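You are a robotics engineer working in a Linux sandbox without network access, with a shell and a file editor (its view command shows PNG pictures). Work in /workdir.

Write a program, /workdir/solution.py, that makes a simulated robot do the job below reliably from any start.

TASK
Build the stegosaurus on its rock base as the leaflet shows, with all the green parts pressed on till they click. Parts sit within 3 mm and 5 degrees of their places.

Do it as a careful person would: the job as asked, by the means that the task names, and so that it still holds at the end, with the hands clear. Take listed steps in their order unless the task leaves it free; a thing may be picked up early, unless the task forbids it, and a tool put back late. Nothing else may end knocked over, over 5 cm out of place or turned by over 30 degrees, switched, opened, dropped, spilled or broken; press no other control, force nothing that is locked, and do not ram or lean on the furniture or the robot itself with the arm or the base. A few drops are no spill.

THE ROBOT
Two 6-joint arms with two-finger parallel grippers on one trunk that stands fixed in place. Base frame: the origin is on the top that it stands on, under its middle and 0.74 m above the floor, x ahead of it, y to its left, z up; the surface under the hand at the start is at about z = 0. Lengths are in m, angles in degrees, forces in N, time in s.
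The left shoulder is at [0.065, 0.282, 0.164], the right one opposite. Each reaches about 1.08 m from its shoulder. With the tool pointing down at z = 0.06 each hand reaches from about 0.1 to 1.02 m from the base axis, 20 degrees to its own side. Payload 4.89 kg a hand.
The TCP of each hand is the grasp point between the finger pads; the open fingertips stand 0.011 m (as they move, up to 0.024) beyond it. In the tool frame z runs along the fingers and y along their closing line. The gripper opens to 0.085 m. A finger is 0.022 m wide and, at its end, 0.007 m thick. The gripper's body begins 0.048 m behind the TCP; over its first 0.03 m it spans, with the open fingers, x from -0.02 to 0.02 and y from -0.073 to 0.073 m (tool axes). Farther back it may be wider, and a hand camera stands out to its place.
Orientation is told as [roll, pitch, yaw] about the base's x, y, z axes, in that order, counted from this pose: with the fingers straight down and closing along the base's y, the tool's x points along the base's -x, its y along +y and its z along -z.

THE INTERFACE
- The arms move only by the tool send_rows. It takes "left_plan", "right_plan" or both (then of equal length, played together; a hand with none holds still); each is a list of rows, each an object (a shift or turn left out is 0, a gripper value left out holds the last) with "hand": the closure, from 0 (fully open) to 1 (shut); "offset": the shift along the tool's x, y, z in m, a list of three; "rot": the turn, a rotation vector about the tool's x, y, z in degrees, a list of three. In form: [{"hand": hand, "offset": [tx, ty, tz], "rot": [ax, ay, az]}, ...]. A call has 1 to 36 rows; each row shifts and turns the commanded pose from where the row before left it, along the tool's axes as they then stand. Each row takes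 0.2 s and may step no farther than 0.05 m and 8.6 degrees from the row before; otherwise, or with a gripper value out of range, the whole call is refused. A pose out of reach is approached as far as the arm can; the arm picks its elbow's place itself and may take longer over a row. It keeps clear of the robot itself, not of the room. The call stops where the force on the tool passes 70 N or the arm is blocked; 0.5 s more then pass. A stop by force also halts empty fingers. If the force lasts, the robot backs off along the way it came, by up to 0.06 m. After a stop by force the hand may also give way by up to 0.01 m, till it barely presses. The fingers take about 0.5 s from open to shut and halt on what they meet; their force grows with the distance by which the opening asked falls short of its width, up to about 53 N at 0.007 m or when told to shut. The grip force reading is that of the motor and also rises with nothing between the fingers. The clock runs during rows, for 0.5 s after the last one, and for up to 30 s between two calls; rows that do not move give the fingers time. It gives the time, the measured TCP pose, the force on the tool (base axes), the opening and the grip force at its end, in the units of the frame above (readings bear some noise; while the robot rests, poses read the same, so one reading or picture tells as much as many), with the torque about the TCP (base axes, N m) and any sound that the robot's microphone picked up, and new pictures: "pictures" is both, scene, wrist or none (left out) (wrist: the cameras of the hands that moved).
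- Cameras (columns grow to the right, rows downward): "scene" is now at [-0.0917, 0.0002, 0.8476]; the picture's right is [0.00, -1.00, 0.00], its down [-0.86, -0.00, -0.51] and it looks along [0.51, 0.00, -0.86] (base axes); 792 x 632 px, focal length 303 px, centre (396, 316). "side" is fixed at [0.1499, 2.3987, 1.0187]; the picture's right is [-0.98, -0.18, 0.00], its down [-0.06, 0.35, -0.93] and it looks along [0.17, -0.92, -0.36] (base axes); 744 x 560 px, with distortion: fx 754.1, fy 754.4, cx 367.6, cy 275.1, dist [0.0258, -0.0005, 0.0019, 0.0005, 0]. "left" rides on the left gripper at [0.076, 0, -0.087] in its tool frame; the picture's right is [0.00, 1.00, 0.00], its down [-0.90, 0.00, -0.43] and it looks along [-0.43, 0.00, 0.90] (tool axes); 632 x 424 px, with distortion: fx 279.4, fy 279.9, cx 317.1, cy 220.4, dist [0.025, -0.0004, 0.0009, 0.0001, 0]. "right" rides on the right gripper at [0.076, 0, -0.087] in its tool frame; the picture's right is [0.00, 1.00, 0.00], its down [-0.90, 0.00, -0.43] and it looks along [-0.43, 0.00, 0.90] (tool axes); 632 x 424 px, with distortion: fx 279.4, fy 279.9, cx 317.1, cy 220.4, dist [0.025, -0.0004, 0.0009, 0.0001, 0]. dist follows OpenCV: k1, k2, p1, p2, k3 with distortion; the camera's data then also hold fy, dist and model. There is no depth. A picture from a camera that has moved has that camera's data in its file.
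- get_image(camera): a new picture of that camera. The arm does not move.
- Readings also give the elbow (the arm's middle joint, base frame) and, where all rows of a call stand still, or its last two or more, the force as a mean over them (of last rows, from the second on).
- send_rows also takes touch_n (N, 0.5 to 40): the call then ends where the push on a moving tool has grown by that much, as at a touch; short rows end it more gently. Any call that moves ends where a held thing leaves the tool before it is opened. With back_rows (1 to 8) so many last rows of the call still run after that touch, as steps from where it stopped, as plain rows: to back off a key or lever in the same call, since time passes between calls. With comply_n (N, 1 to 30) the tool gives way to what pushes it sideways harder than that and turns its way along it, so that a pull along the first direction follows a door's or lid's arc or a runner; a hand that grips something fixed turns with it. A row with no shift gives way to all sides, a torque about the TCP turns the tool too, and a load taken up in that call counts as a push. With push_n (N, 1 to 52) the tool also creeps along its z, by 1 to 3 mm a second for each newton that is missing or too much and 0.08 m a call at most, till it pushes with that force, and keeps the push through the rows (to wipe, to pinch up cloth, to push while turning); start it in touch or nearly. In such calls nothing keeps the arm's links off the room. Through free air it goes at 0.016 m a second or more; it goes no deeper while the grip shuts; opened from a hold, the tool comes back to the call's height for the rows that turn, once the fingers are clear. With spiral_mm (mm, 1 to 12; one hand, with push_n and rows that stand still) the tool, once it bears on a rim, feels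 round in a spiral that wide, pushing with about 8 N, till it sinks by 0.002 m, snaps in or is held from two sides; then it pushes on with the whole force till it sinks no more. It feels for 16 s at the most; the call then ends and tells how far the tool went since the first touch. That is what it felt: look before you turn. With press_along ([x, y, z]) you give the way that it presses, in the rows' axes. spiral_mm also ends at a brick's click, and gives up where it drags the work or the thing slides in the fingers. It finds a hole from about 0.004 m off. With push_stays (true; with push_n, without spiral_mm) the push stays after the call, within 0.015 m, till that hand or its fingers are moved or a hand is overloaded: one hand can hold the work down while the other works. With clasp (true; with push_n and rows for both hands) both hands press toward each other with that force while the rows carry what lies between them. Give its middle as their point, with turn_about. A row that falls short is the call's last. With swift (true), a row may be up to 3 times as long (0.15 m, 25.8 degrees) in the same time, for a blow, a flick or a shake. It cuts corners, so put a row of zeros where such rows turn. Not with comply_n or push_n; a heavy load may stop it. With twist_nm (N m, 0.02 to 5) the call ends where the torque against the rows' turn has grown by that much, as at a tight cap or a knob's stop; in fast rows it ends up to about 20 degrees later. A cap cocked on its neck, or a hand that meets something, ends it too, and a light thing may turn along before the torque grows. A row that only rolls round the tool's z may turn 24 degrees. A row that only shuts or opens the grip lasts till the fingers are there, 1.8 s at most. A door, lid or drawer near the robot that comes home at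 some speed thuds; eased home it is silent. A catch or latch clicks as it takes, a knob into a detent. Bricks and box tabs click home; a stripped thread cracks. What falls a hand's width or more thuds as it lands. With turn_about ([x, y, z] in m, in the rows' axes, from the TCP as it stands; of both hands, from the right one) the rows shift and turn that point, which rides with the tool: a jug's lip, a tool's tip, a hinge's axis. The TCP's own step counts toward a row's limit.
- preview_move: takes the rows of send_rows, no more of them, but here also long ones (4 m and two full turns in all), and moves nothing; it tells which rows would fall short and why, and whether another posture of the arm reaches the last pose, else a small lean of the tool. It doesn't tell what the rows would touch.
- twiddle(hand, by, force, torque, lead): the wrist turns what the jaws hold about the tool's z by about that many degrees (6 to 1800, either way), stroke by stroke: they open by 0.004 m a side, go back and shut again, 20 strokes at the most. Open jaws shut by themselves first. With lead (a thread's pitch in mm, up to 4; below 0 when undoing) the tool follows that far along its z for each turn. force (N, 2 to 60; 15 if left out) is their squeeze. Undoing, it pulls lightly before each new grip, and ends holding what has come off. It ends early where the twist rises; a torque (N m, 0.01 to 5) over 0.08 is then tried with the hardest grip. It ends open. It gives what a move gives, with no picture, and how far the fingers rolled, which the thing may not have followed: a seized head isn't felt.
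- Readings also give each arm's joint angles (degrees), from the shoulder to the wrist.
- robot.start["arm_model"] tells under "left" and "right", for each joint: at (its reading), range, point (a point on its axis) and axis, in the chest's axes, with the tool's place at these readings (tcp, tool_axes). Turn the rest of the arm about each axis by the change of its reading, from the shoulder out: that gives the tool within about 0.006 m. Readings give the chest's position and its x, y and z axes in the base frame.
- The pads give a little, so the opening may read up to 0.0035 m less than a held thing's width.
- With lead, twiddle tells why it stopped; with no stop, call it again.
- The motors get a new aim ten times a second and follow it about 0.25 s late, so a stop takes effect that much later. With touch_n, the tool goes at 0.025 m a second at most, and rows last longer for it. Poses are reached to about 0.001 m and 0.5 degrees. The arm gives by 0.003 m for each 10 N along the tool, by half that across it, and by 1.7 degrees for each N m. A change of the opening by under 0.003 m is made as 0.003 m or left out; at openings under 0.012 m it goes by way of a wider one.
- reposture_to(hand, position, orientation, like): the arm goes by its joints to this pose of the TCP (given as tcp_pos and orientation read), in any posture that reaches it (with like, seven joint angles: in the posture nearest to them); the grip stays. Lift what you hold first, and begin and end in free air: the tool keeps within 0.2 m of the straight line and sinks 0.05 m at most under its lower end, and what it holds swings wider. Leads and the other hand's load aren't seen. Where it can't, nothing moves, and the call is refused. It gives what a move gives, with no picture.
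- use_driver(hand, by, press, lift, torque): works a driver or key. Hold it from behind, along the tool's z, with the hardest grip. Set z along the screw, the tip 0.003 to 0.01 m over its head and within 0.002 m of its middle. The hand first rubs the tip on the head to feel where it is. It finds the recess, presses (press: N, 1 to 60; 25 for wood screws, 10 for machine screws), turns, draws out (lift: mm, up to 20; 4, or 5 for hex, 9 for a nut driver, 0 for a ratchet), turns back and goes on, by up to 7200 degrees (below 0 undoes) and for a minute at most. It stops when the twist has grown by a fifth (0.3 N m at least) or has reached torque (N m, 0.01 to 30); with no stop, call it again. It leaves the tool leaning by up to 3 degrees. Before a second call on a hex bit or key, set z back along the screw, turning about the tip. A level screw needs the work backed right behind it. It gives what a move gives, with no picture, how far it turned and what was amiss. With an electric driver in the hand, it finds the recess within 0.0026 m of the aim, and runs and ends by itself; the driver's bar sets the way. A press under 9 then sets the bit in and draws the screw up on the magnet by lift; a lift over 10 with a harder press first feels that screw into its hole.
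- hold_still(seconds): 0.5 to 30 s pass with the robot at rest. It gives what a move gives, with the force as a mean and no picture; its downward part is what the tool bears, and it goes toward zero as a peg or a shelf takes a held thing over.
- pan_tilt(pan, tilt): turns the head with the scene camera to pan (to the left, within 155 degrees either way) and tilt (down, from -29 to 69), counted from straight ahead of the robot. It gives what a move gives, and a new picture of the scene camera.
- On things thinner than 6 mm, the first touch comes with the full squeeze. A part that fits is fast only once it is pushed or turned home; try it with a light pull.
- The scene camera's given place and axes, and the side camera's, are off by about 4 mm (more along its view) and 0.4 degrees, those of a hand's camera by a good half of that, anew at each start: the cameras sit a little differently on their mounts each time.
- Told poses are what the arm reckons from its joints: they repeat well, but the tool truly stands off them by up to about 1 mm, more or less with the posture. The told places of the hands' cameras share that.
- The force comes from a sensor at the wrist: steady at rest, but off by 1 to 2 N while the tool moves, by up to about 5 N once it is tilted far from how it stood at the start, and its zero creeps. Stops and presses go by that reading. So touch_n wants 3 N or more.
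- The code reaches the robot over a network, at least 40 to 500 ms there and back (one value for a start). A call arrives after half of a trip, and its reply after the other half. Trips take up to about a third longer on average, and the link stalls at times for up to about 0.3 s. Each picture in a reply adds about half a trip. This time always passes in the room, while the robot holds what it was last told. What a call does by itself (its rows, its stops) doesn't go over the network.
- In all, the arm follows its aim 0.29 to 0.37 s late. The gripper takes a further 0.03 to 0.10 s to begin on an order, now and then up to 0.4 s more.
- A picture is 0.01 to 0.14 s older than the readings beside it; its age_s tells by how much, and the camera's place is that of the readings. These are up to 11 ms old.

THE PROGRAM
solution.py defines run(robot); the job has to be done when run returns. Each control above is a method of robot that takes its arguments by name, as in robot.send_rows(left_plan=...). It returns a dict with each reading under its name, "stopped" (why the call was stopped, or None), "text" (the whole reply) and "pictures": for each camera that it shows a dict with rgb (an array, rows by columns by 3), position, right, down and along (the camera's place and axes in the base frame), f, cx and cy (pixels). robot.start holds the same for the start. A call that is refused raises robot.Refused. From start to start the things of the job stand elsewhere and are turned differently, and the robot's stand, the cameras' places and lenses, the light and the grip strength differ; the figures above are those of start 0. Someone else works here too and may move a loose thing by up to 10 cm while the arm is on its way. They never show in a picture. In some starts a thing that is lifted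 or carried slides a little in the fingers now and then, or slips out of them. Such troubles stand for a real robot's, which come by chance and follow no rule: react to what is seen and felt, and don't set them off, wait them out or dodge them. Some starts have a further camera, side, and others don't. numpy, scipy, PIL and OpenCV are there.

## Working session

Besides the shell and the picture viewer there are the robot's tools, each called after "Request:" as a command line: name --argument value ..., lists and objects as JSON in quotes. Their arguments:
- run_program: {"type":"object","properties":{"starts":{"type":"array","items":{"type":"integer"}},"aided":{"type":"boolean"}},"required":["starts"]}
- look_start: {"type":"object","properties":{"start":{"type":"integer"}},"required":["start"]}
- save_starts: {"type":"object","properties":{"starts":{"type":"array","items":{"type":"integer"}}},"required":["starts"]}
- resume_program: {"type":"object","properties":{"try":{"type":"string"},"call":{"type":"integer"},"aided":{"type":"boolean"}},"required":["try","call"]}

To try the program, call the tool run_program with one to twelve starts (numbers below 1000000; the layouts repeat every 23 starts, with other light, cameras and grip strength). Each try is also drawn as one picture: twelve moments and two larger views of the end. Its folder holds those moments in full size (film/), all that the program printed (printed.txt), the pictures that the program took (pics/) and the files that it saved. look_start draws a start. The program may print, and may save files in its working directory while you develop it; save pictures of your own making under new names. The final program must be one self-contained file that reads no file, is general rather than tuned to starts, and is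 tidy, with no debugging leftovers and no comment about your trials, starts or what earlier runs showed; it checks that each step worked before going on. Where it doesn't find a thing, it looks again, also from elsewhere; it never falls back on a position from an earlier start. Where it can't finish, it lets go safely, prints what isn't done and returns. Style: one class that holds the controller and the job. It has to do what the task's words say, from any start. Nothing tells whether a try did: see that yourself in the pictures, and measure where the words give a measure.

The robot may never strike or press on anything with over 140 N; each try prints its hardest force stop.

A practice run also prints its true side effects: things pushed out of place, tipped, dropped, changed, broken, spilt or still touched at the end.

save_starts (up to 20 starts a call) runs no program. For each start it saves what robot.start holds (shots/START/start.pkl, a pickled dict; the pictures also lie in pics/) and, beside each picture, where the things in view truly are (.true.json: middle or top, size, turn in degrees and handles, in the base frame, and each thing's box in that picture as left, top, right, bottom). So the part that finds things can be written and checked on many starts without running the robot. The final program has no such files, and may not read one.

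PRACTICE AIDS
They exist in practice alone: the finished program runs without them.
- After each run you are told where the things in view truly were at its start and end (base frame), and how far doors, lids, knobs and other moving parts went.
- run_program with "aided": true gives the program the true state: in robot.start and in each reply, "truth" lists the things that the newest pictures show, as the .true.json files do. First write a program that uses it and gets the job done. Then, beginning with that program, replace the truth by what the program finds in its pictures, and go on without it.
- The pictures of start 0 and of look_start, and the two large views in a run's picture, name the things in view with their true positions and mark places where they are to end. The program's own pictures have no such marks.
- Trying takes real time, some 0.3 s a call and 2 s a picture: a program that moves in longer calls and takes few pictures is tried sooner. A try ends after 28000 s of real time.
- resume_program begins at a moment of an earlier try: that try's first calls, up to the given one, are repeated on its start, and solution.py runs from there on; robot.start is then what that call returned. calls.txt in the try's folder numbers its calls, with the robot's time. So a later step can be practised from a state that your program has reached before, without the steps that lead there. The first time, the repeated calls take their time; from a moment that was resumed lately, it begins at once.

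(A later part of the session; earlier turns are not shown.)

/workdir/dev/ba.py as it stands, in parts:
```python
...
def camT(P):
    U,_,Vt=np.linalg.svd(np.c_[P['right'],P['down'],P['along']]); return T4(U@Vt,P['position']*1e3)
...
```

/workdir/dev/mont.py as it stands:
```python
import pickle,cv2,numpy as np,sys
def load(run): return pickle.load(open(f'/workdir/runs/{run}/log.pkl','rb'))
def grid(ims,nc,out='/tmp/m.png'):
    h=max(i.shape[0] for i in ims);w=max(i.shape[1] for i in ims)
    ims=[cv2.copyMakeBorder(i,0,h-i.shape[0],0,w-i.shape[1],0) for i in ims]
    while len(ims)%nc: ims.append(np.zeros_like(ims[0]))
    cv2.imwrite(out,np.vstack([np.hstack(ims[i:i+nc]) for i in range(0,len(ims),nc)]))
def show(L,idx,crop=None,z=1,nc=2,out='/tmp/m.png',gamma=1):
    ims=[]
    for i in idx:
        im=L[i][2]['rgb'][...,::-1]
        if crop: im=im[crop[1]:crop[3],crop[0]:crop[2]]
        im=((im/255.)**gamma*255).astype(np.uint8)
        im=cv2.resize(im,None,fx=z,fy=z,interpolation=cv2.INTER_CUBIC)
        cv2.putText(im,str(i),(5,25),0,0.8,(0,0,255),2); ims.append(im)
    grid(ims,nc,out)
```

Request:
run_program --starts '[1,2,3,4,5,6,7,8,9,10,11,12]'

```text
start 1: the program ran to its end; ended at 27 s after 11 calls; force stops 0; side effects: none; picture: runs/010_start1/film.png
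truly, at the start (base frame, m): rock base middle [0.472, -0.059, 0.011], turned 72.0 degrees; model belly middle [0.513, -0.354, 0.016], turned 86.0 degrees; red back plate middle [0.548, 0.307, 0.03], turned 73.0 degrees; orange back plate middle [0.462, 0.228, 0.026], turned 73.0 degrees; orange back plate middle [0.505, 0.372, 0.026], turned 73.0 degrees; yellow back plate middle [0.534, 0.259, 0.023], turned 73.0 degrees; pink back plate middle [0.49, 0.324, 0.02], turned 73.0 degrees; yellow back plate middle [0.476, 0.276, 0.023], turned 73.0 degrees; pink back plate middle [0.562, 0.355, 0.02], turned 73.0 degrees; tail spike middle [0.519, 0.42, 0.024], turned 73.0 degrees; tail spike middle [0.577, 0.403, 0.024], turned 73.0 degrees; title plaque middle [0.519, 0.211, 0.018], turned 73.0 degrees; thin leg middle [0.617, -0.14, 0.022], turned 91.0 degrees; thin leg middle [0.58, -0.371, 0.022], turned 68.0 degrees; thick leg middle [0.514, -0.22, 0.022], turned 84.0 degrees; thick leg middle [0.585, -0.431, 0.022], turned 129.0 degrees
truly, at the end (base frame, m): rock base middle [0.472, -0.059, 0.011], turned 72.0 degrees; model belly middle [0.513, -0.354, 0.016], turned 86.0 degrees; red back plate middle [0.548, 0.307, 0.03], turned 73.0 degrees; orange back plate middle [0.462, 0.228, 0.026], turned 73.0 degrees; orange back plate middle [0.505, 0.372, 0.026], turned 73.0 degrees; yellow back plate middle [0.534, 0.259, 0.023], turned 73.0 degrees; pink back plate middle [0.49, 0.324, 0.02], turned 73.0 degrees; yellow back plate middle [0.476, 0.276, 0.023], turned 73.0 degrees; pink back plate middle [0.562, 0.355, 0.02], turned 73.0 degrees; tail spike middle [0.519, 0.42, 0.024], turned 73.0 degrees; tail spike middle [0.577, 0.403, 0.024], turned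 73.0 degrees; title plaque middle [0.519, 0.211, 0.018], turned 73.0 degrees; thin leg middle [0.617, -0.14, 0.022], turned 91.0 degrees; thin leg middle [0.58, -0.371, 0.022], turned 68.0 degrees; thick leg middle [0.514, -0.22, 0.022], turned 84.0 degrees; thick leg middle [0.585, -0.431, 0.022], turned 129.0 degrees

start 2: the program ran to its end; ended at 25 s after 11 calls; force stops 0; side effects: none; picture: runs/010_start2/film.png
truly, at the start (base frame, m): rock base middle [0.472, -0.062, 0.011], turned 68.0 degrees; model belly middle [0.547, -0.381, 0.016], turned 88.0 degrees; red back plate middle [0.55, 0.219, 0.03], turned 63.0 degrees; orange back plate middle [0.451, 0.158, 0.026], turned 63.0 degrees; orange back plate middle [0.519, 0.291, 0.026], turned 63.0 degrees; yellow back plate middle [0.527, 0.175, 0.023], turned 63.0 degrees; pink back plate middle [0.497, 0.247, 0.02], turned 63.0 degrees; yellow back plate middle [0.474, 0.202, 0.023], turned 63.0 degrees; pink back plate middle [0.573, 0.264, 0.02], turned 63.0 degrees; tail spike middle [0.542, 0.336, 0.024], turned 63.0 degrees; tail spike middle [0.596, 0.308, 0.024], turned 63.0 degrees; title plaque middle [0.505, 0.13, 0.018], turned 63.0 degrees; thin leg middle [0.552, -0.231, 0.022], turned 58.0 degrees; thin leg middle [0.605, -0.377, 0.022], turned 98.0 degrees; thick leg middle [0.629, -0.2, 0.022], turned 70.0 degrees; thick leg middle [0.639, -0.324, 0.022], turned 120.0 degrees
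truly, at the end (base frame, m): rock base middle [0.472, -0.062, 0.011], turned 68.0 degrees; model belly middle [0.547, -0.381, 0.016], turned 88.0 degrees; red back plate middle [0.55, 0.219, 0.03], turned 63.0 degrees; orange back plate middle [0.451, 0.158, 0.026], turned 63.0 degrees; orange back plate middle [0.519, 0.291, 0.026], turned 63.0 degrees; yellow back plate middle [0.527, 0.175, 0.023], turned 63.0 degrees; yellow back plate middle [0.474, 0.202, 0.023], turned 63.0 degrees; tail spike middle [0.542, 0.336, 0.024], turned 63.0 degrees; tail spike middle [0.596, 0.308, 0.024], turned 63.0 degrees; title plaque middle [0.505, 0.13, 0.018], turned 63.0 degrees; thin leg middle [0.552, -0.231, 0.022], turned 58.0 degrees; thin leg middle [0.605, -0.377, 0.022], turned 98.0 degrees; thick leg middle [0.629, -0.2, 0.022], turned 70.0 degrees; thick leg middle [0.639, -0.324, 0.022], turned 120.0 degrees; model back middle [0.442, -0.299, 0.019], turned 93.0 degrees; model neck middle [0.32, -0.322, 0.014], turned 101.0 degrees

start 3: the program ran to its end; ended at 25 s after 11 calls; force stops 0; side effects: none; picture: runs/010_start3/film.png
truly, at the start (base frame, m): rock base middle [0.531, -0.068, 0.011], turned 97.0 degrees; model belly middle [0.527, -0.331, 0.016], turned 91.0 degrees; red back plate middle [0.557, 0.2, 0.03], turned 77.0 degrees; orange back plate middle [0.476, 0.117, 0.026], turned 77.0 degrees; orange back plate middle [0.51, 0.263, 0.026], turned 77.0 degrees; yellow back plate middle [0.546, 0.152, 0.023], turned 77.0 degrees; pink back plate middle [0.499, 0.214, 0.02], turned 77.0 degrees; yellow back plate middle [0.487, 0.165, 0.023], turned 77.0 degrees; pink back plate middle [0.569, 0.249, 0.02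], turned 77.0 degrees; tail spike middle [0.522, 0.311, 0.024], turned 77.0 degrees; tail spike middle [0.58, 0.298, 0.024], turned 77.0 degrees; title plaque middle [0.534, 0.103, 0.018], turned 77.0 degrees; thin leg middle [0.656, -0.209, 0.022], turned 75.0 degrees; thin leg middle [0.641, -0.274, 0.022], turned 68.0 degrees; thick leg middle [0.591, -0.299, 0.022], turned 95.0 degrees; thick leg middle [0.53, -0.469, 0.022], turned 91.0 degrees
truly, at the end (base frame, m): rock base middle [0.531, -0.068, 0.011], turned 97.0 degrees; model belly middle [0.527, -0.331, 0.016], turned 91.0 degrees; red back plate middle [0.557, 0.2, 0.03], turned 77.0 degrees; orange back plate middle [0.476, 0.117, 0.026], turned 77.0 degrees; orange back plate middle [0.51, 0.263, 0.026], turned 77.0 degrees; yellow back plate middle [0.546, 0.152, 0.023], turned 77.0 degrees; yellow back plate middle [0.487, 0.165, 0.023], turned 77.0 degrees; tail spike middle [0.522, 0.311, 0.024], turned 77.0 degrees; tail spike middle [0.58, 0.298, 0.024], turned 77.0 degrees; title plaque middle [0.534, 0.103, 0.018], turned 77.0 degrees; thin leg middle [0.656, -0.209, 0.022], turned 75.0 degrees; thin leg middle [0.641, -0.274, 0.022], turned 68.0 degrees; thick leg middle [0.591, -0.299, 0.022], turned 95.0 degrees; thick leg middle [0.53, -0.469, 0.022], turned 91.0 degrees; model back middle [0.443, -0.308, 0.019], turned 89.0 degrees; model neck middle [0.361, -0.351, 0.014], turned 111.0 degrees

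start 4: the program ran to its end; ended at 26 s after 11 calls; force stops 0; side effects: none; picture: runs/010_start4/film.png
truly, at the start (base frame, m): rock base middle [0.53, -0.067, 0.011], turned 117.0 degrees; model belly middle [0.544, -0.368, 0.016], turned 94.0 degrees; red back plate middle [0.595, 0.31, 0.03], turned 95.0 degrees; orange back plate middle [0.544, 0.205, 0.026], turned 95.0 degrees; orange back plate middle [0.531, 0.355, 0.026], turned 95.0 degrees; yellow back plate middle [0.6, 0.26, 0.023], turned 95.0 degrees; pink back plate middle [0.535, 0.305, 0.02], turned 95.0 degrees; yellow back plate middle [0.54, 0.255, 0.023], turned 95.0 degrees; pink back plate middle [0.591, 0.36, 0.02], turned 95.0 degrees; tail spike middle [0.526, 0.404, 0.024], turned 95.0 degrees; tail spike middle [0.586, 0.41, 0.024], turned 95.0 degrees; title plaque middle [0.604, 0.211, 0.018], turned 95.0 degrees; thin leg middle [0.515, -0.252, 0.022], turned 93.0 degrees; thin leg middle [0.481, -0.335, 0.022], turned 79.0 degrees; thick leg middle [0.645, -0.241, 0.022], turned 64.0 degrees; thick leg middle [0.653, -0.362, 0.022], turned 82.0 degrees
truly, at the end (base frame, m): rock base middle [0.53, -0.067, 0.011], turned 117.0 degrees; model belly middle [0.544, -0.368, 0.016], turned 94.0 degrees; red back plate middle [0.595, 0.31, 0.03], turned 95.0 degrees; orange back plate middle [0.544, 0.205, 0.026], turned 95.0 degrees; orange back plate middle [0.531, 0.355, 0.026], turned 95.0 degrees; yellow back plate middle [0.6, 0.26, 0.023], turned 95.0 degrees; pink back plate middle [0.535, 0.305, 0.02], turned 95.0 degrees; yellow back plate middle [0.54, 0.255, 0.023], turned 95.0 degrees; tail spike middle [0.526, 0.404, 0.024],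 turned 95.0 degrees; tail spike middle [0.586, 0.41, 0.024], turned 95.0 degrees; title plaque middle [0.604, 0.211, 0.018], turned 95.0 degrees; thin leg middle [0.515, -0.252, 0.022], turned 93.0 degrees; thin leg middle [0.481, -0.335, 0.022], turned 79.0 degrees; thick leg middle [0.645, -0.241, 0.022], turned 64.0 degrees; thick leg middle [0.653, -0.362, 0.022], turned 82.0 degrees; model back middle [0.419, -0.296, 0.019], turned 90.0 degrees

start 5: the program ran to its end; ended at 28 s after 11 calls; force stops 0; side effects: none; picture: runs/010_start5/film.png
truly, at the start (base frame, m): rock base middle [0.485, -0.06, 0.011], turned 118.0 degrees; model belly middle [0.541, -0.377, 0.016], turned 84.0 degrees; red back plate middle [0.564, 0.282, 0.03], turned 99.0 degrees; orange back plate middle [0.519, 0.174, 0.026], turned 99.0 degrees; orange back plate middle [0.497, 0.322, 0.026], turned 99.0 degrees; yellow back plate middle [0.571, 0.232, 0.023], turned 99.0 degrees; pink back plate middle [0.504, 0.273, 0.02], turned 99.0 degrees; yellow back plate middle [0.512, 0.223, 0.023], turned 99.0 degrees; pink back plate middle [0.556, 0.331, 0.02], turned 99.0 degrees; tail spike middle [0.489, 0.372, 0.024], turned 99.0 degrees; tail spike middle [0.549, 0.381, 0.024], turned 99.0 degrees; title plaque middle [0.579, 0.183, 0.018], turned 99.0 degrees; thin leg middle [0.631, -0.284, 0.022], turned 92.0 degrees; thin leg middle [0.605, -0.374, 0.022], turned 90.0 degrees; thick leg middle [0.643, -0.329, 0.022], turned 103.0 degrees; thick leg middle [0.65, -0.416, 0.022], turned 91.0 degrees
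truly, at the end (base frame, m): rock base middle [0.485, -0.06, 0.011], turned 118.0 degrees; model belly middle [0.541, -0.377, 0.016], turned 84.0 degrees; red back plate middle [0.564, 0.282, 0.03], turned 99.0 degrees; orange back plate middle [0.519, 0.174, 0.026], turned 99.0 degrees; orange back plate middle [0.497, 0.322, 0.026], turned 99.0 degrees; yellow back plate middle [0.571, 0.232, 0.023], turned 99.0 degrees; yellow back plate middle [0.512, 0.223, 0.023], turned 99.0 degrees; pink back plate middle [0.556, 0.331, 0.02], turned 99.0 degrees; tail spike middle [0.489, 0.372, 0.024], turned 99.0 degrees; tail spike middle [0.549, 0.381, 0.024], turned 99.0 degrees; title plaque middle [0.579, 0.183, 0.018], turned 99.0 degrees; thin leg middle [0.631, -0.284, 0.022], turned 92.0 degrees; thin leg middle [0.605, -0.374, 0.022], turned 90.0 degrees; thick leg middle [0.643, -0.329, 0.022], turned 103.0 degrees; thick leg middle [0.65, -0.416, 0.022], turned 91.0 degrees; model back middle [0.425, -0.292, 0.019], turned 87.0 degrees

start 6: the program ran to its end; ended at 27 s after 11 calls; force stops 0; side effects: none; picture: runs/010_start6/film.png
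truly, at the start (base frame, m): rock base middle [0.496, -0.001, 0.011], turned 81.0 degrees; model belly middle [0.524, -0.355, 0.016], turned 101.0 degrees; red back plate middle [0.613, 0.279, 0.03], turned 86.0 degrees; orange back plate middle [0.546, 0.184, 0.026], turned 86.0 degrees; orange back plate middle [0.557, 0.333, 0.026], turned 86.0 degrees; yellow back plate middle [0.609, 0.229, 0.023], turned 86.0 degrees; pink back plate middle [0.553, 0.283, 0.02], turned 86.0 degrees; yellow back plate middle [0.549, 0.234, 0.023], turned 86.0 degrees; pink back plate middle [0.617, 0.329, 0.02], turned 86.0 degrees; tail spike middle [0.56, 0.383, 0.024], turned 86.0 degrees; tail spike middle [0.62, 0.379, 0.024], turned 86.0 degrees; title plaque middle [0.606, 0.179, 0.018], turned 86.0 degrees; thin leg middle [0.535, -0.181, 0.022], turned 79.0 degrees; thin leg middle [0.598, -0.426, 0.022], turned 99.0 degrees; thick leg middle [0.635, -0.31, 0.022], turned 119.0 degrees; thick leg middle [0.645, -0.452, 0.022], turned 53.0 degrees
truly, at the end (base frame, m): rock base middle [0.496, -0.001, 0.011], turned 81.0 degrees; model belly middle [0.524, -0.355, 0.016], turned 101.0 degrees; red back plate middle [0.613, 0.279, 0.03], turned 86.0 degrees; orange back plate middle [0.546, 0.184, 0.026], turned 86.0 degrees; orange back plate middle [0.557, 0.333, 0.026], turned 86.0 degrees; yellow back plate middle [0.609, 0.229, 0.023], turned 86.0 degrees; pink back plate middle [0.553, 0.283, 0.02], turned 86.0 degrees; yellow back plate middle [0.549, 0.234, 0.023], turned 86.0 degrees; pink back plate middle [0.617, 0.329, 0.02], turned 86.0 degrees; tail spike middle [0.56, 0.383, 0.024], turned 86.0 degrees; tail spike middle [0.62, 0.379, 0.024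], turned 86.0 degrees; title plaque middle [0.606, 0.179, 0.018], turned 86.0 degrees; thin leg middle [0.535, -0.181, 0.022], turned 79.0 degrees; thin leg middle [0.598, -0.426, 0.022], turned 99.0 degrees; thick leg middle [0.635, -0.31, 0.022], turned 119.0 degrees; thick leg middle [0.645, -0.452, 0.022], turned 53.0 degrees

start 7: the program ran to its end; ended at 25 s after 11 calls; force stops 0; side effects: none; picture: runs/010_start7/film.png
truly, at the start (base frame, m): rock base middle [0.501, -0.064, 0.011], turned 71.0 degrees; model belly middle [0.544, -0.383, 0.016], turned 89.0 degrees; red back plate middle [0.554, 0.318, 0.03], turned 113.0 degrees; orange back plate middle [0.539, 0.202, 0.026], turned 113.0 degrees; orange back plate middle [0.479, 0.34, 0.026], turned 113.0 degrees; yellow back plate middle [0.574, 0.272, 0.023], turned 113.0 degrees; pink back plate middle [0.499, 0.294, 0.02], turned 113.0 degrees; yellow back plate middle [0.519, 0.248, 0.023], turned 113.0 degrees; pink back plate middle [0.534, 0.364, 0.02], turned 113.0 degrees; tail spike middle [0.459, 0.386, 0.024], turned 113.0 degrees; tail spike middle [0.514, 0.41, 0.024], turned 113.0 degrees; title plaque middle [0.594, 0.226, 0.018], turned 113.0 degrees; thin leg middle [0.655, -0.136, 0.022], turned 81.0 degrees; thin leg middle [0.64, -0.25, 0.022], turned 99.0 degrees; thick leg middle [0.629, -0.321, 0.022], turned 98.0 degrees; thick leg middle [0.616, -0.423, 0.022], turned 117.0 degrees
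truly, at the end (base frame, m): rock base middle [0.501, -0.064, 0.011], turned 71.0 degrees; model belly middle [0.544, -0.383, 0.016], turned 89.0 degrees; red back plate middle [0.554, 0.318, 0.03], turned 113.0 degrees; orange back plate middle [0.539, 0.202, 0.026], turned 113.0 degrees; orange back plate middle [0.479, 0.34, 0.026], turned 113.0 degrees; yellow back plate middle [0.574, 0.272, 0.023], turned 113.0 degrees; pink back plate middle [0.499, 0.294, 0.02], turned 113.0 degrees; yellow back plate middle [0.519, 0.248, 0.023], turned 113.0 degrees; pink back plate middle [0.534, 0.364, 0.02], turned 113.0 degrees; tail spike middle [0.459, 0.386, 0.024], turned 113.0 degrees; tail spike middle [0.514, 0.41, 0.024], turned 113.0 degrees; title plaque middle [0.594, 0.226, 0.018], turned 113.0 degrees; thin leg middle [0.655, -0.136, 0.022], turned 81.0 degrees; thin leg middle [0.64, -0.25, 0.022], turned 99.0 degrees; thick leg middle [0.629, -0.321, 0.022], turned 98.0 degrees; thick leg middle [0.616, -0.423, 0.022], turned 117.0 degrees

start 8: the program ran to its end; ended at 24 s after 11 calls; force stops 0; side effects: none; picture: runs/010_start8/film.png
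truly, at the start (base frame, m): rock base middle [0.457, -0.031, 0.011], turned 103.0 degrees; model belly middle [0.521, -0.32, 0.016], turned 97.0 degrees; red back plate middle [0.546, 0.286, 0.03], turned 68.0 degrees; orange back plate middle [0.452, 0.216, 0.026], turned 68.0 degrees; orange back plate middle [0.509, 0.355, 0.026], turned 68.0 degrees; yellow back plate middle [0.527, 0.239, 0.023], turned 68.0 degrees; pink back plate middle [0.49, 0.309, 0.02], turned 68.0 degrees; yellow back plate middle [0.471, 0.262, 0.023], turned 68.0 degrees; pink back plate middle [0.565, 0.332, 0.02], turned 68.0 degrees; tail spike middle [0.528, 0.401, 0.024], turned 68.0 degrees; tail spike middle [0.584, 0.378, 0.024], turned 68.0 degrees; title plaque middle [0.508, 0.193, 0.018], turned 68.0 degrees; thin leg middle [0.599, -0.261, 0.022], turned 117.0 degrees; thin leg middle [0.619, -0.379, 0.022], turned 126.0 degrees; thick leg middle [0.648, -0.316, 0.022], turned 83.0 degrees; thick leg middle [0.649, -0.436, 0.022], turned 58.0 degrees
truly, at the end (base frame, m): rock base middle [0.457, -0.031, 0.011], turned 103.0 degrees; model belly middle [0.521, -0.32, 0.016], turned 97.0 degrees; red back plate middle [0.546, 0.286, 0.03], turned 68.0 degrees; orange back plate middle [0.452, 0.216, 0.026], turned 68.0 degrees; orange back plate middle [0.509, 0.355, 0.026], turned 68.0 degrees; yellow back plate middle [0.527, 0.239, 0.023], turned 68.0 degrees; pink back plate middle [0.49, 0.309, 0.02], turned 68.0 degrees; yellow back plate middle [0.471, 0.262, 0.023], turned 68.0 degrees; tail spike middle [0.528, 0.401, 0.024], turned 68.0 degrees; tail spike middle [0.584, 0.378, 0.024], turned 68.0 degrees; title plaque middle [0.508, 0.193, 0.018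], turned 68.0 degrees; thin leg middle [0.599, -0.261, 0.022], turned 117.0 degrees; thin leg middle [0.619, -0.379, 0.022], turned 126.0 degrees; thick leg middle [0.648, -0.316, 0.022], turned 83.0 degrees; thick leg middle [0.649, -0.436, 0.022], turned 58.0 degrees; model back middle [0.439, -0.318, 0.019], turned 91.0 degrees

start 9: the program ran to its end; ended at 25 s after 11 calls; force stops 0; side effects: none; picture: runs/010_start9/film.png
truly, at the start (base frame, m): rock base middle [0.457, -0.016, 0.011], turned 67.0 degrees; model belly middle [0.526, -0.268, 0.016], turned 75.0 degrees; red back plate middle [0.595, 0.262, 0.03], turned 78.0 degrees; orange back plate middle [0.516, 0.176, 0.026], turned 78.0 degrees; orange back plate middle [0.546, 0.323, 0.026], turned 78.0 degrees; yellow back plate middle [0.585, 0.213, 0.023], turned 78.0 degrees; pink back plate middle [0.536, 0.274, 0.02], turned 78.0 degrees; yellow back plate middle [0.526, 0.225, 0.023], turned 78.0 degrees; pink back plate middle [0.605, 0.311, 0.02], turned 78.0 degrees; tail spike middle [0.556, 0.372, 0.024], turned 78.0 degrees; tail spike middle [0.615, 0.36, 0.024], turned 78.0 degrees; title plaque middle [0.575, 0.164, 0.018], turned 78.0 degrees; thin leg middle [0.639, -0.276, 0.022], turned 62.0 degrees; thin leg middle [0.64, -0.326, 0.022], turned 88.0 degrees; thick leg middle [0.61, -0.203, 0.022], turned 96.0 degrees; thick leg middle [0.478, -0.477, 0.022], turned 120.0 degrees
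truly, at the end (base frame, m): rock base middle [0.457, -0.016, 0.011], turned 67.0 degrees; model belly middle [0.526, -0.268, 0.016], turned 75.0 degrees; red back plate middle [0.595, 0.262, 0.03], turned 78.0 degrees; orange back plate middle [0.516, 0.176, 0.026], turned 78.0 degrees; orange back plate middle [0.546, 0.323, 0.026], turned 78.0 degrees; yellow back plate middle [0.585, 0.213, 0.023], turned 78.0 degrees; pink back plate middle [0.536, 0.274, 0.02], turned 78.0 degrees; yellow back plate middle [0.526, 0.225, 0.023], turned 78.0 degrees; pink back plate middle [0.605, 0.311, 0.02], turned 78.0 degrees; tail spike middle [0.556, 0.372, 0.024], turned 78.0 degrees; tail spike middle [0.615, 0.36, 0.024], turned 78.0 degrees; title plaque middle [0.575, 0.164, 0.018], turned 78.0 degrees; thin leg middle [0.639, -0.276, 0.022], turned 62.0 degrees; thin leg middle [0.64, -0.326, 0.022], turned 88.0 degrees; thick leg middle [0.61, -0.203, 0.022], turned 96.0 degrees; thick leg middle [0.478, -0.477, 0.022], turned 120.0 degrees

start 10: the program ran to its end; ended at 27 s after 11 calls; force stops 0; side effects: none; picture: runs/010_start10/film.png
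truly, at the start (base frame, m): rock base middle [0.482, -0.061, 0.011], turned 69.0 degrees; model belly middle [0.528, -0.343, 0.016], turned 101.0 degrees; red back plate middle [0.539, 0.303, 0.03], turned 80.0 degrees; orange back plate middle [0.463, 0.215, 0.026], turned 80.0 degrees; orange back plate middle [0.489, 0.363, 0.026], turned 80.0 degrees; yellow back plate middle [0.531, 0.254, 0.023], turned 80.0 degrees; pink back plate middle [0.48, 0.313, 0.02], turned 80.0 degrees; yellow back plate middle [0.472, 0.264, 0.023], turned 80.0 degrees; pink back plate middle [0.548, 0.352, 0.02], turned 80.0 degrees; tail spike middle [0.497, 0.412, 0.024], turned 80.0 degrees; tail spike middle [0.557, 0.402, 0.024], turned 80.0 degrees; title plaque middle [0.522, 0.205, 0.018], turned 80.0 degrees; thin leg middle [0.566, -0.215, 0.022], turned 93.0 degrees; thin leg middle [0.603, -0.401, 0.022], turned 109.0 degrees; thick leg middle [0.645, -0.286, 0.022], turned 104.0 degrees; thick leg middle [0.651, -0.443, 0.022], turned 92.0 degrees
truly, at the end (base frame, m): rock base middle [0.482, -0.061, 0.011], turned 69.0 degrees; model belly middle [0.528, -0.343, 0.016], turned 101.0 degrees; red back plate middle [0.539, 0.303, 0.03], turned 80.0 degrees; orange back plate middle [0.463, 0.215, 0.026], turned 80.0 degrees; orange back plate middle [0.489, 0.363, 0.026], turned 80.0 degrees; yellow back plate middle [0.531, 0.254, 0.023], turned 80.0 degrees; pink back plate middle [0.48, 0.313, 0.02], turned 80.0 degrees; yellow back plate middle [0.472, 0.264, 0.023], turned 80.0 degrees; tail spike middle [0.497, 0.412, 0.024], turned 80.0 degrees; tail spike middle [0.557, 0.402, 0.024], turned 80.0 degrees; title plaque middle [0.522, 0.205, 0.018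], turned 80.0 degrees; thin leg middle [0.566, -0.215, 0.022], turned 93.0 degrees; thin leg middle [0.603, -0.401, 0.022], turned 109.0 degrees; thick leg middle [0.645, -0.286, 0.022], turned 104.0 degrees; thick leg middle [0.651, -0.443, 0.022], turned 92.0 degrees; model back middle [0.423, -0.282, 0.019], turned 91.0 degrees

start 11: the program ran to its end; ended at 29 s after 11 calls; force stops 0; side effects: none; picture: runs/010_start11/film.png
truly, at the start (base frame, m): rock base middle [0.48, -0.034, 0.011], turned 77.0 degrees; model belly middle [0.507, -0.28, 0.016], turned 90.0 degrees; red back plate middle [0.541, 0.299, 0.03], turned 90.0 degrees; orange back plate middle [0.48, 0.199, 0.026], turned 90.0 degrees; orange back plate middle [0.482, 0.349, 0.026], turned 90.0 degrees; yellow back plate middle [0.541, 0.249, 0.023], turned 90.0 degrees; pink back plate middle [0.481, 0.299, 0.02], turned 90.0 degrees; yellow back plate middle [0.481, 0.249, 0.023], turned 90.0 degrees; pink back plate middle [0.542, 0.349, 0.02], turned 90.0 degrees; tail spike middle [0.482, 0.399, 0.024], turned 90.0 degrees; tail spike middle [0.542, 0.399, 0.024], turned 90.0 degrees; title plaque middle [0.54, 0.199, 0.018], turned 90.0 degrees; thin leg middle [0.649, -0.225, 0.022], turned 114.0 degrees; thin leg middle [0.62, -0.406, 0.022], turned 120.0 degrees; thick leg middle [0.603, -0.303, 0.022], turned 110.0 degrees; thick leg middle [0.496, -0.407, 0.022], turned 124.0 degrees
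truly, at the end (base frame, m): rock base middle [0.48, -0.034, 0.011], turned 77.0 degrees; model belly middle [0.507, -0.28, 0.016], turned 90.0 degrees; red back plate middle [0.541, 0.299, 0.03], turned 90.0 degrees; orange back plate middle [0.48, 0.199, 0.026], turned 90.0 degrees; orange back plate middle [0.482, 0.349, 0.026], turned 90.0 degrees; yellow back plate middle [0.541, 0.249, 0.023], turned 90.0 degrees; pink back plate middle [0.481, 0.299, 0.02], turned 90.0 degrees; yellow back plate middle [0.481, 0.249, 0.023], turned 90.0 degrees; pink back plate middle [0.542, 0.349, 0.02], turned 90.0 degrees; tail spike middle [0.482, 0.399, 0.024], turned 90.0 degrees; tail spike middle [0.542, 0.399, 0.024], turned 90.0 degrees; title plaque middle [0.54, 0.199, 0.018], turned 90.0 degrees; thin leg middle [0.649, -0.225, 0.022], turned 114.0 degrees; thin leg middle [0.62, -0.406, 0.022], turned 120.0 degrees; thick leg middle [0.603, -0.303, 0.022], turned 110.0 degrees; thick leg middle [0.496, -0.407, 0.022], turned 124.0 degrees

start 12: the program ran to its end; ended at 28 s after 11 calls; force stops 0; side effects: none; picture: runs/010_start12/film.png
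truly, at the start (base frame, m): rock base middle [0.471, -0.081, 0.011], turned 101.0 degrees; model belly middle [0.537, -0.325, 0.016], turned 94.0 degrees; red back plate middle [0.572, 0.256, 0.03], turned 108.0 degrees; orange back plate middle [0.545, 0.143, 0.026], turned 108.0 degrees; orange back plate middle [0.499, 0.286, 0.026], turned 108.0 degrees; yellow back plate middle [0.587, 0.208, 0.023], turned 108.0 degrees; pink back plate middle [0.514, 0.238, 0.02], turned 108.0 degrees; yellow back plate middle [0.53, 0.19, 0.023], turned 108.0 degrees; pink back plate middle [0.557, 0.304, 0.02], turned 108.0 degrees; tail spike middle [0.484, 0.333, 0.024], turned 108.0 degrees; tail spike middle [0.541, 0.351, 0.024], turned 108.0 degrees; title plaque middle [0.602, 0.161, 0.018], turned 108.0 degrees; thin leg middle [0.593, -0.143, 0.022], turned 62.0 degrees; thin leg middle [0.596, -0.31, 0.022], turned 89.0 degrees; thick leg middle [0.648, -0.316, 0.022], turned 118.0 degrees; thick leg middle [0.474, -0.416, 0.022], turned 79.0 degrees
truly, at the end (base frame, m): rock base middle [0.471, -0.081, 0.011], turned 101.0 degrees; model belly middle [0.537, -0.325, 0.016], turned 94.0 degrees; red back plate middle [0.572, 0.256, 0.03], turned 108.0 degrees; orange back plate middle [0.545, 0.143, 0.026], turned 108.0 degrees; orange back plate middle [0.499, 0.286, 0.026], turned 108.0 degrees; yellow back plate middle [0.587, 0.208, 0.023], turned 108.0 degrees; pink back plate middle [0.514, 0.238, 0.02], turned 108.0 degrees; yellow back plate middle [0.53, 0.19, 0.023], turned 108.0 degrees; pink back plate middle [0.557, 0.304, 0.02], turned 108.0 degrees; tail spike middle [0.484, 0.333, 0.024], turned 108.0 degrees; tail spike middle [0.541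, 0.351, 0.024], turned 108.0 degrees; title plaque middle [0.602, 0.161, 0.018], turned 108.0 degrees; thin leg middle [0.593, -0.143, 0.022], turned 62.0 degrees; thin leg middle [0.596, -0.31, 0.022], turned 89.0 degrees; thick leg middle [0.648, -0.316, 0.022], turned 118.0 degrees; thick leg middle [0.474, -0.416, 0.022], turned 79.0 degrees
```

```bash
cd /workdir; python3 -c "
import sys; sys.path.insert(0,'dev')
from mont import *
ims=[]
for i in range(1,13):
    L=load(f'010_start{i}'); im=cv2.rotate(L[5][2]['rgb'][...,::-1].copy(),cv2.ROTATE_180)[130:424,40:600].copy()
    cv2.putText(im,str(i),(5,20),0,0.7,(0,0,255),2); ims.append(im)
grid(ims,3)
"
```

```text
(no output)
```

View /tmp/m.png

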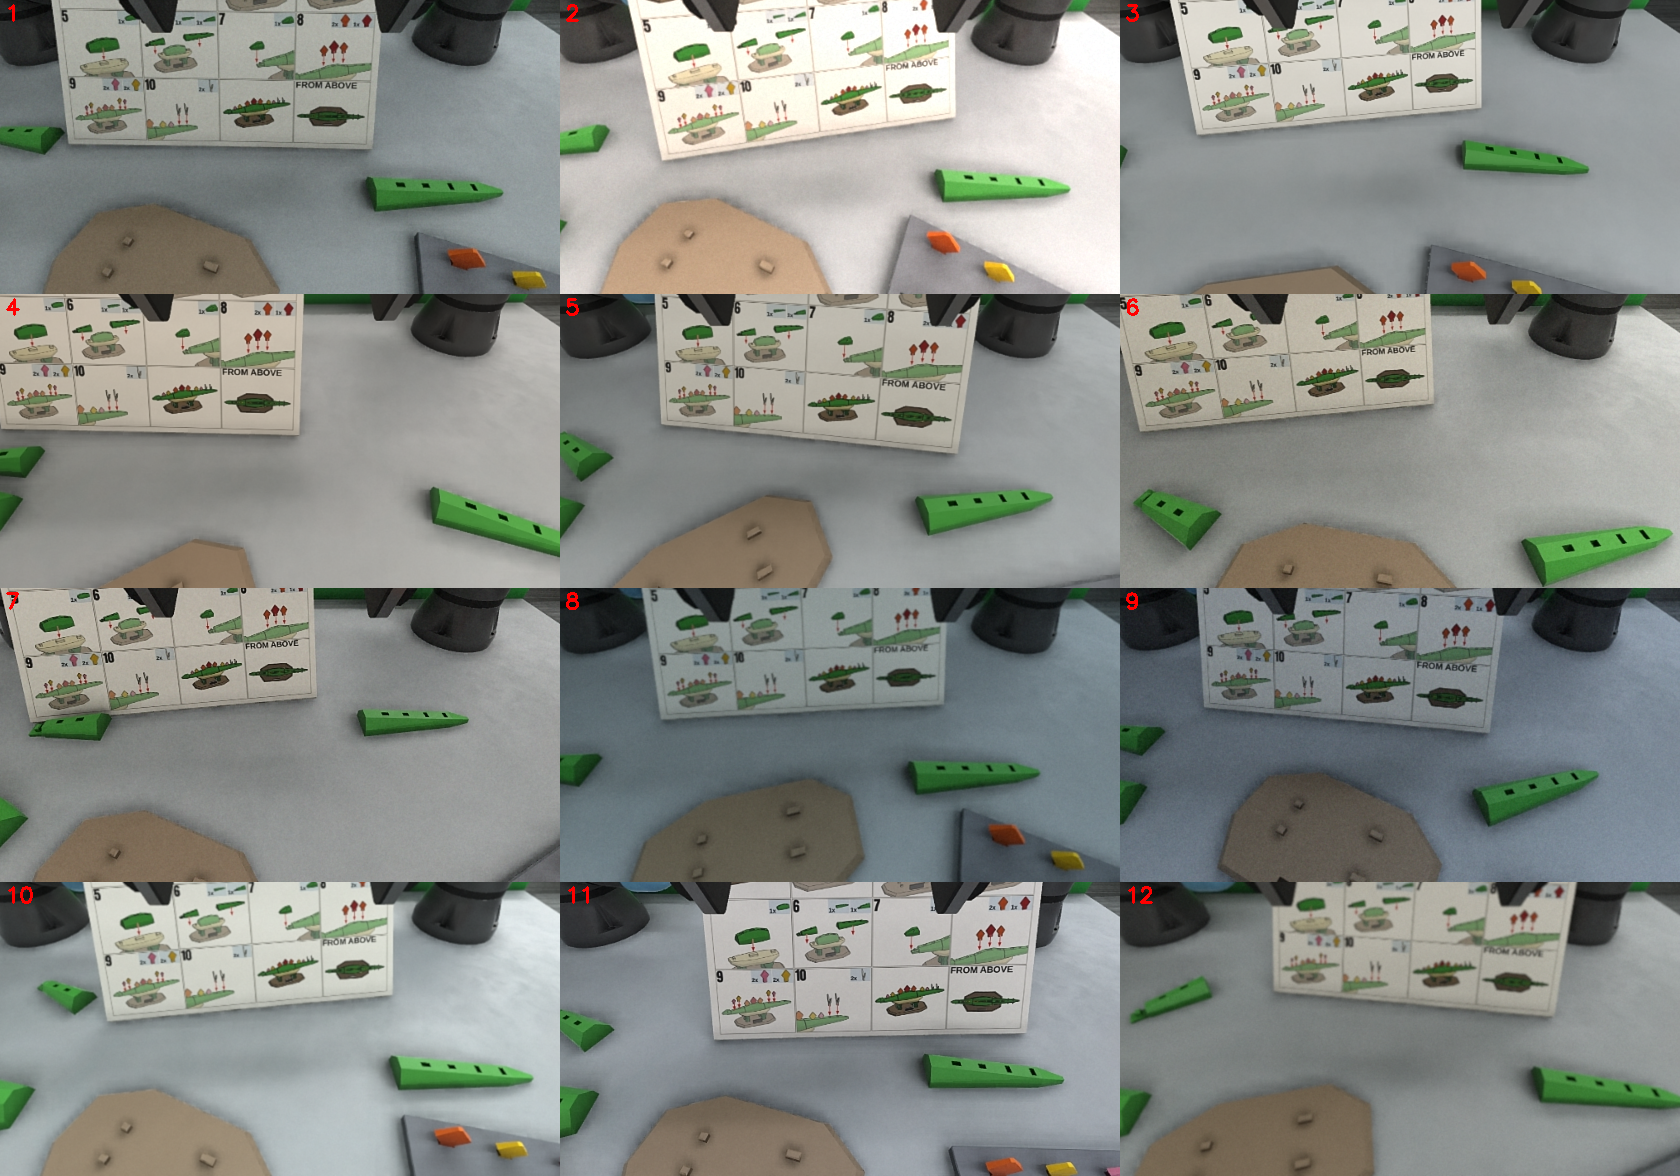

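```bash
cd /workdir; python3 -c "
import sys; sys.path.insert(0,'dev')
from mont import *
L=load('010_start7'); show(L,range(6),nc=2)
"; ls shots/7/pics
```

```text
000_left.json
000_left.png
000_left.true.json
000_right.json
000_right.png
000_right.true.json
000_scene.json
000_scene.png
000_scene.true.json
000_side.json
000_side.png
000_side.true.json
```

View /tmp/m.png

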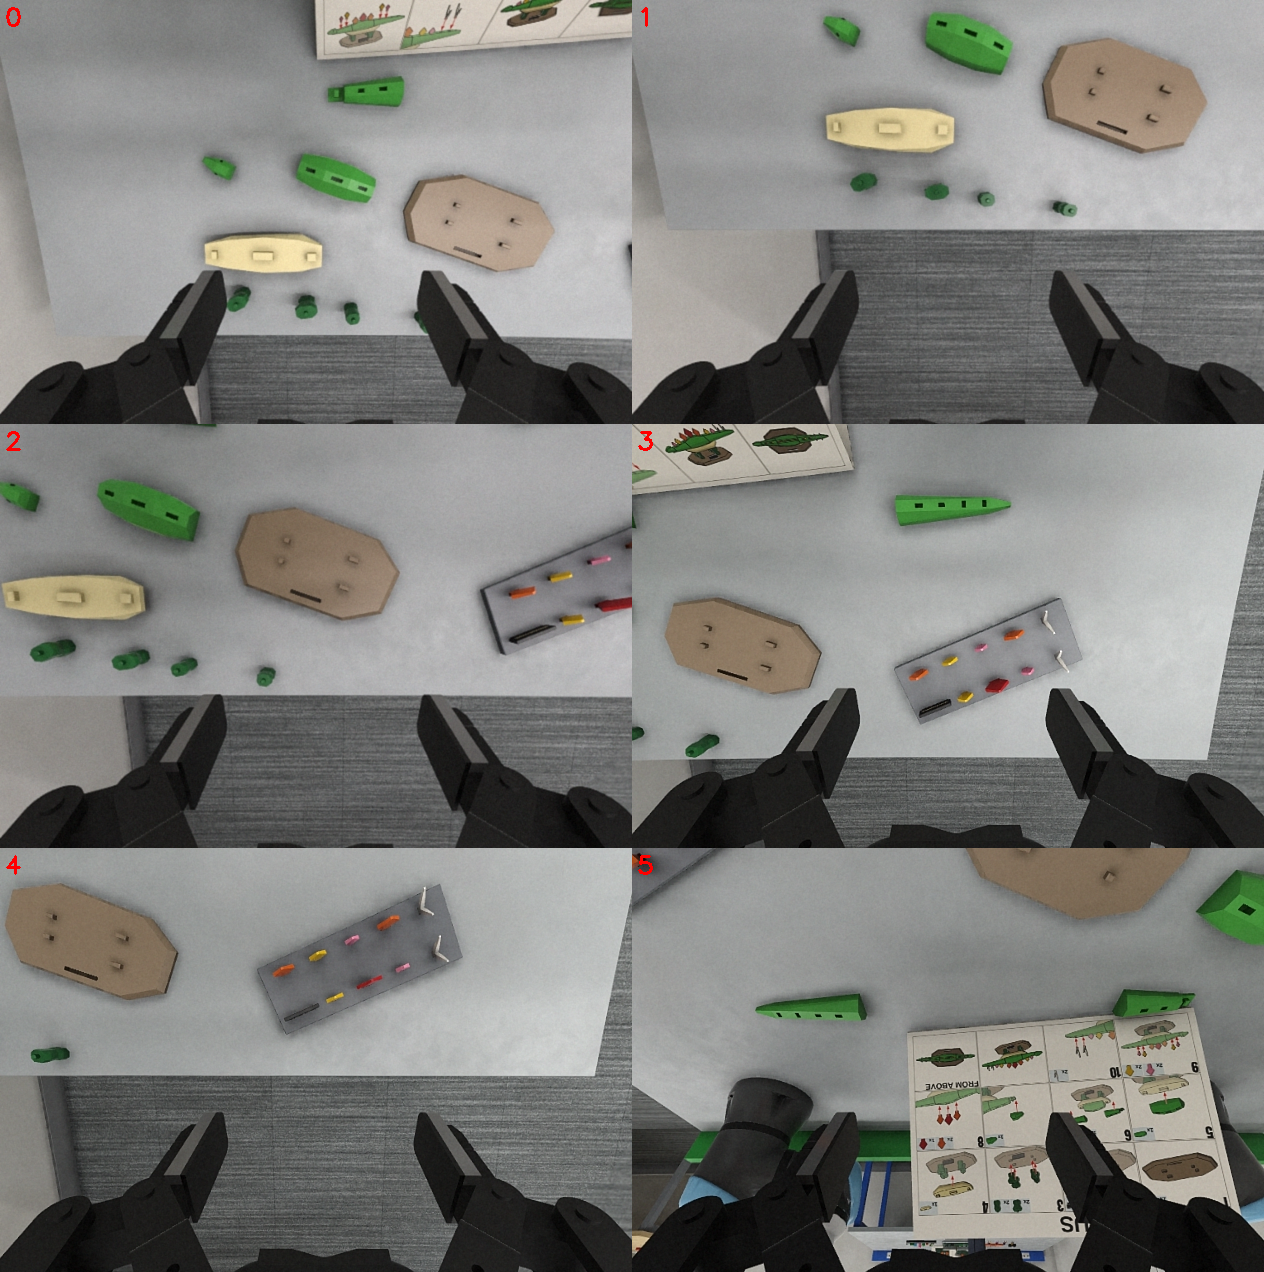

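```bash
cd /workdir; cat > /tmp/leaf.py <<'E'
import sys; sys.path.insert(0,'dev')
from mont import *; from ba import *
from scipy.optimize import least_squares
L=load('010_start7')
def ray(P,u,v):
    K=np.array([[P['f'],0,P['cx']-.5],[0,P.get('fy',P['f']),P['cy']-.5],[0,0,1]])
    x=cv2.undistortPoints(np.array([[[u,v]]],float),K,np.array(P.get('dist',np.zeros(5))))[0,0];T=camT(P);return T[:3,3],T[:3,:3]@[*x,1]
def hit(P,u,v,z=0): o,d=ray(P,u,v);return o+d*(z-o[2])/d[2]
a=hit(L[0][2],318,59,3);b=hit(L[3][2],221,45,3);print(a,b,np.linalg.norm(a-b), hit(L[5][2],276,185,3))
o,d=ray(L[5][2],282,384);e=(b-a)/np.linalg.norm(b-a);t=((b-o)@e)/(d@e);top=o+t*d;print(top,top-b,np.linalg.norm(top-b),np.degrees(np.arctan2(np.linalg.norm((top-b)[:2]),(top-b)[2])))
print('neck',hit(L[0][2],395,92,12),hit(L[0][2],330,94,3))
s=pickle.load(open('shots/7/start.pkl','rb'))
cv2.imwrite('/tmp/m.png',np.hstack([s['pictures']['scene']['rgb'][:560,:,::-1],s['pictures']['side']['rgb'][...,::-1]]))
E
python3 /tmp/leaf.py
```

```text
[ 275.67 -299.34    3.  ] [259.27 120.84   3.  ] 420.5021297310525 [252.15 114.36   3.  ]
[-10.52 110.31 235.03] [-269.8   -10.53  232.03] 356.00315356473817 49.32552893459186
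neck [ 319.66 -194.79   12.  ] [ 319.78 -282.57    3.  ]
```

View /tmp/m.png

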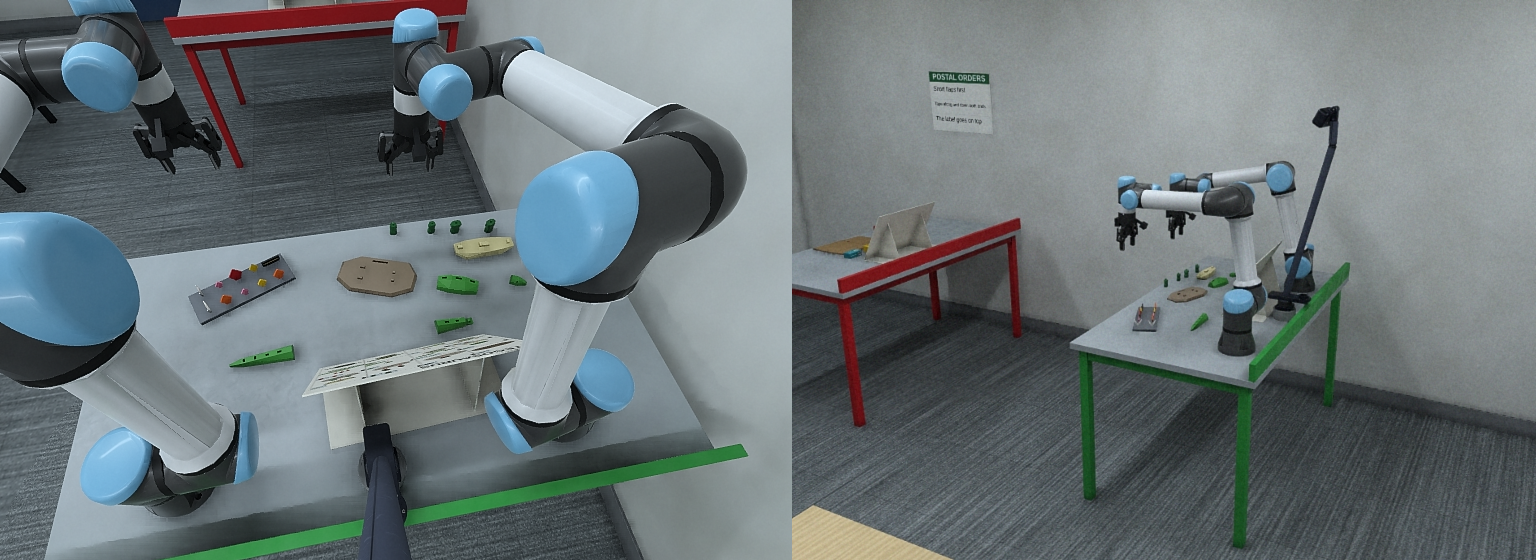

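```bash
cd /workdir; cat >> /tmp/leaf.py <<'E'
S=s['pictures']['scene']
def tri(R):
    A=np.zeros((3,3));b=np.zeros(3)
    for o,d in R: d=d/np.linalg.norm(d);M=np.eye(3)-np.outer(d,d);A+=M;b+=M@o
    return np.linalg.solve(A,b)
top=tri([ray(L[5][2],282,384),ray(S,303,395)]);bot=tri([ray(L[5][2],276,185),ray(S,320,367),ray(L[3][2],221,45)])
print(top,bot,np.linalg.norm(top-bot),np.degrees(np.arctan2(np.linalg.norm((top-bot)[:2]),(top-bot)[2])))
for i in range(1,13):
    L=load(f'010_start{i}');P=L[5][2]
E
python3 /tmp/leaf.py | tail -1; grep -il leaflet runs/010_start7/* shots/7/pics/*.json start0/pics/*.json; cat shots/7/pics/000_right.true.json | cut -c1-600
```

```text
[104.19 103.2  255.07] [254.59 116.39   0.4 ] 296.06566526398444 30.66162046281598
{"time_s": 0.0, "things": [{"name": "rock base", "centre": [0.501, -0.064, 0.011], "size": [0.222, 0.12, 0.021], "yaw": 71.0, "tilt": 0, "foot_top_z": [0.0, 0.021], "box": [315, -3, 529, 127]}, {"name": "model belly", "centre": [0.544, -0.383, 0.016], "size": [0.172, 0.058, 0.031], "yaw": 89.0, "tilt": 0, "foot_top_z": [0.0, 0.031], "box": [26, 64, 205, 126]}, {"name": "red back plate", "centre": [0.554, 0.318, 0.03], "size": [0.036, 0.005, 0.049], "yaw": 113.0, "tilt": 0, "foot_top_z": [0.005, 0.054]}, {"name": "orange back plate", "centre": [0.539, 0.202, 0.026], "size": [0.03, 0.005, 0.042]grep: runs/010_start7/film: Is a directory
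grep: runs/010_start7/pics: Is a directory
```

```bash
cd /workdir; cat >> /tmp/leaf.py <<'E'
print('----')
L=load('010_start7')
print(hit(L[5][2],560,160,0),hit(L[0][2],318,59,0))
print(s['arm_model']['right']['point'],s['right_joint angles'],s['right_tcp_pos'],s['chest position'])
for l in L: print(l[0],l[3]['right_tcp_pos'],l[3]['right_joint angles'],l[3]['right_wrist_force'])
ims=[cv2.resize(s['pictures']['scene']['rgb'][280:480,400:660,::-1],None,fx=3,fy=3),cv2.resize(L[5][2]['rgb'][150:424,430:632,::-1],None,fx=2.2,fy=2.2)]
grid(ims,2)
E
python3 /tmp/leaf.py | sed -n '/----/,$p'; cat runs/010_start7/calls.txt; ls runs/010_start7/film
```

```text
----
[ 298.93 -302.75    0.  ] [ 274.64 -299.33    0.  ]
[[0.06, -0.42, 0.0], [0.032, -0.2849, 0.0], [0.032, -0.2849, 0.0], [0.1621, -0.3917, 0.4117], [0.54, -0.3136, 0.3425], [0.5143, -0.1892, 0.3425], [0.6123, -0.1689, 0.2426]] [11.7, 14.4, 0.0, 85.8, 100.2, 90.0, 11.7] [0.6124, -0.1686, 0.2644] [0.0, 0.0, 0.1639]
r1 [0.4707, -0.3005, 0.316] [-1.7, -2.7, 0.0, 94.6, 77.2, 90.5, -1.6] [-1.8, 1.0, -1.2]
r2 [0.6509, -0.3002, 0.3162] [-1.3, 22.6, 0.0, 64.6, 72.1, 90.3, -1.2] [-1.9, 0.8, -1.6]
b [0.5915, -0.06, 0.296] [20.1, 27.0, 0.0, 61.3, 74.2, 84.8, 19.4] [-2.1, 0.4, -1.1]
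l1 [0.5497, -0.4004, 0.3197] [-13.5, -2.5, 0.0, 96.4, 93.7, 90.1, -13.4] [-0.6, 0.5, 0.4]
l2 [0.5497, -0.4005, 0.3196] [-13.5, -2.5, 0.0, 96.4, 93.7, 90.1, -13.4] [-0.4, 0.5, 0.6]
leaf [0.5497, -0.4004, 0.3197] [-13.5, -2.5, 0.0, 96.4, 93.7, 90.1, -13.4] [-0.2, 0.5, 0.2]
1 1.0 s send_rows
2 2.2 s send_rows
3 3.5 s send_rows
4 6.0 s send_rows
5 8.2 s send_rows
6 10.8 s send_rows
7 13.3 s send_rows
8 15.5 s send_rows
9 17.7 s send_rows
10 23.0 s send_rows
11 25.2 s send_rows
00_0s.png
01_0s.png
02_6s.png
03_6s.png
04_6s.png
05_13s.png
06_13s.png
07_23s.png
08_23s.png
09_23s.png
10_25s.png
11_25s.png
```

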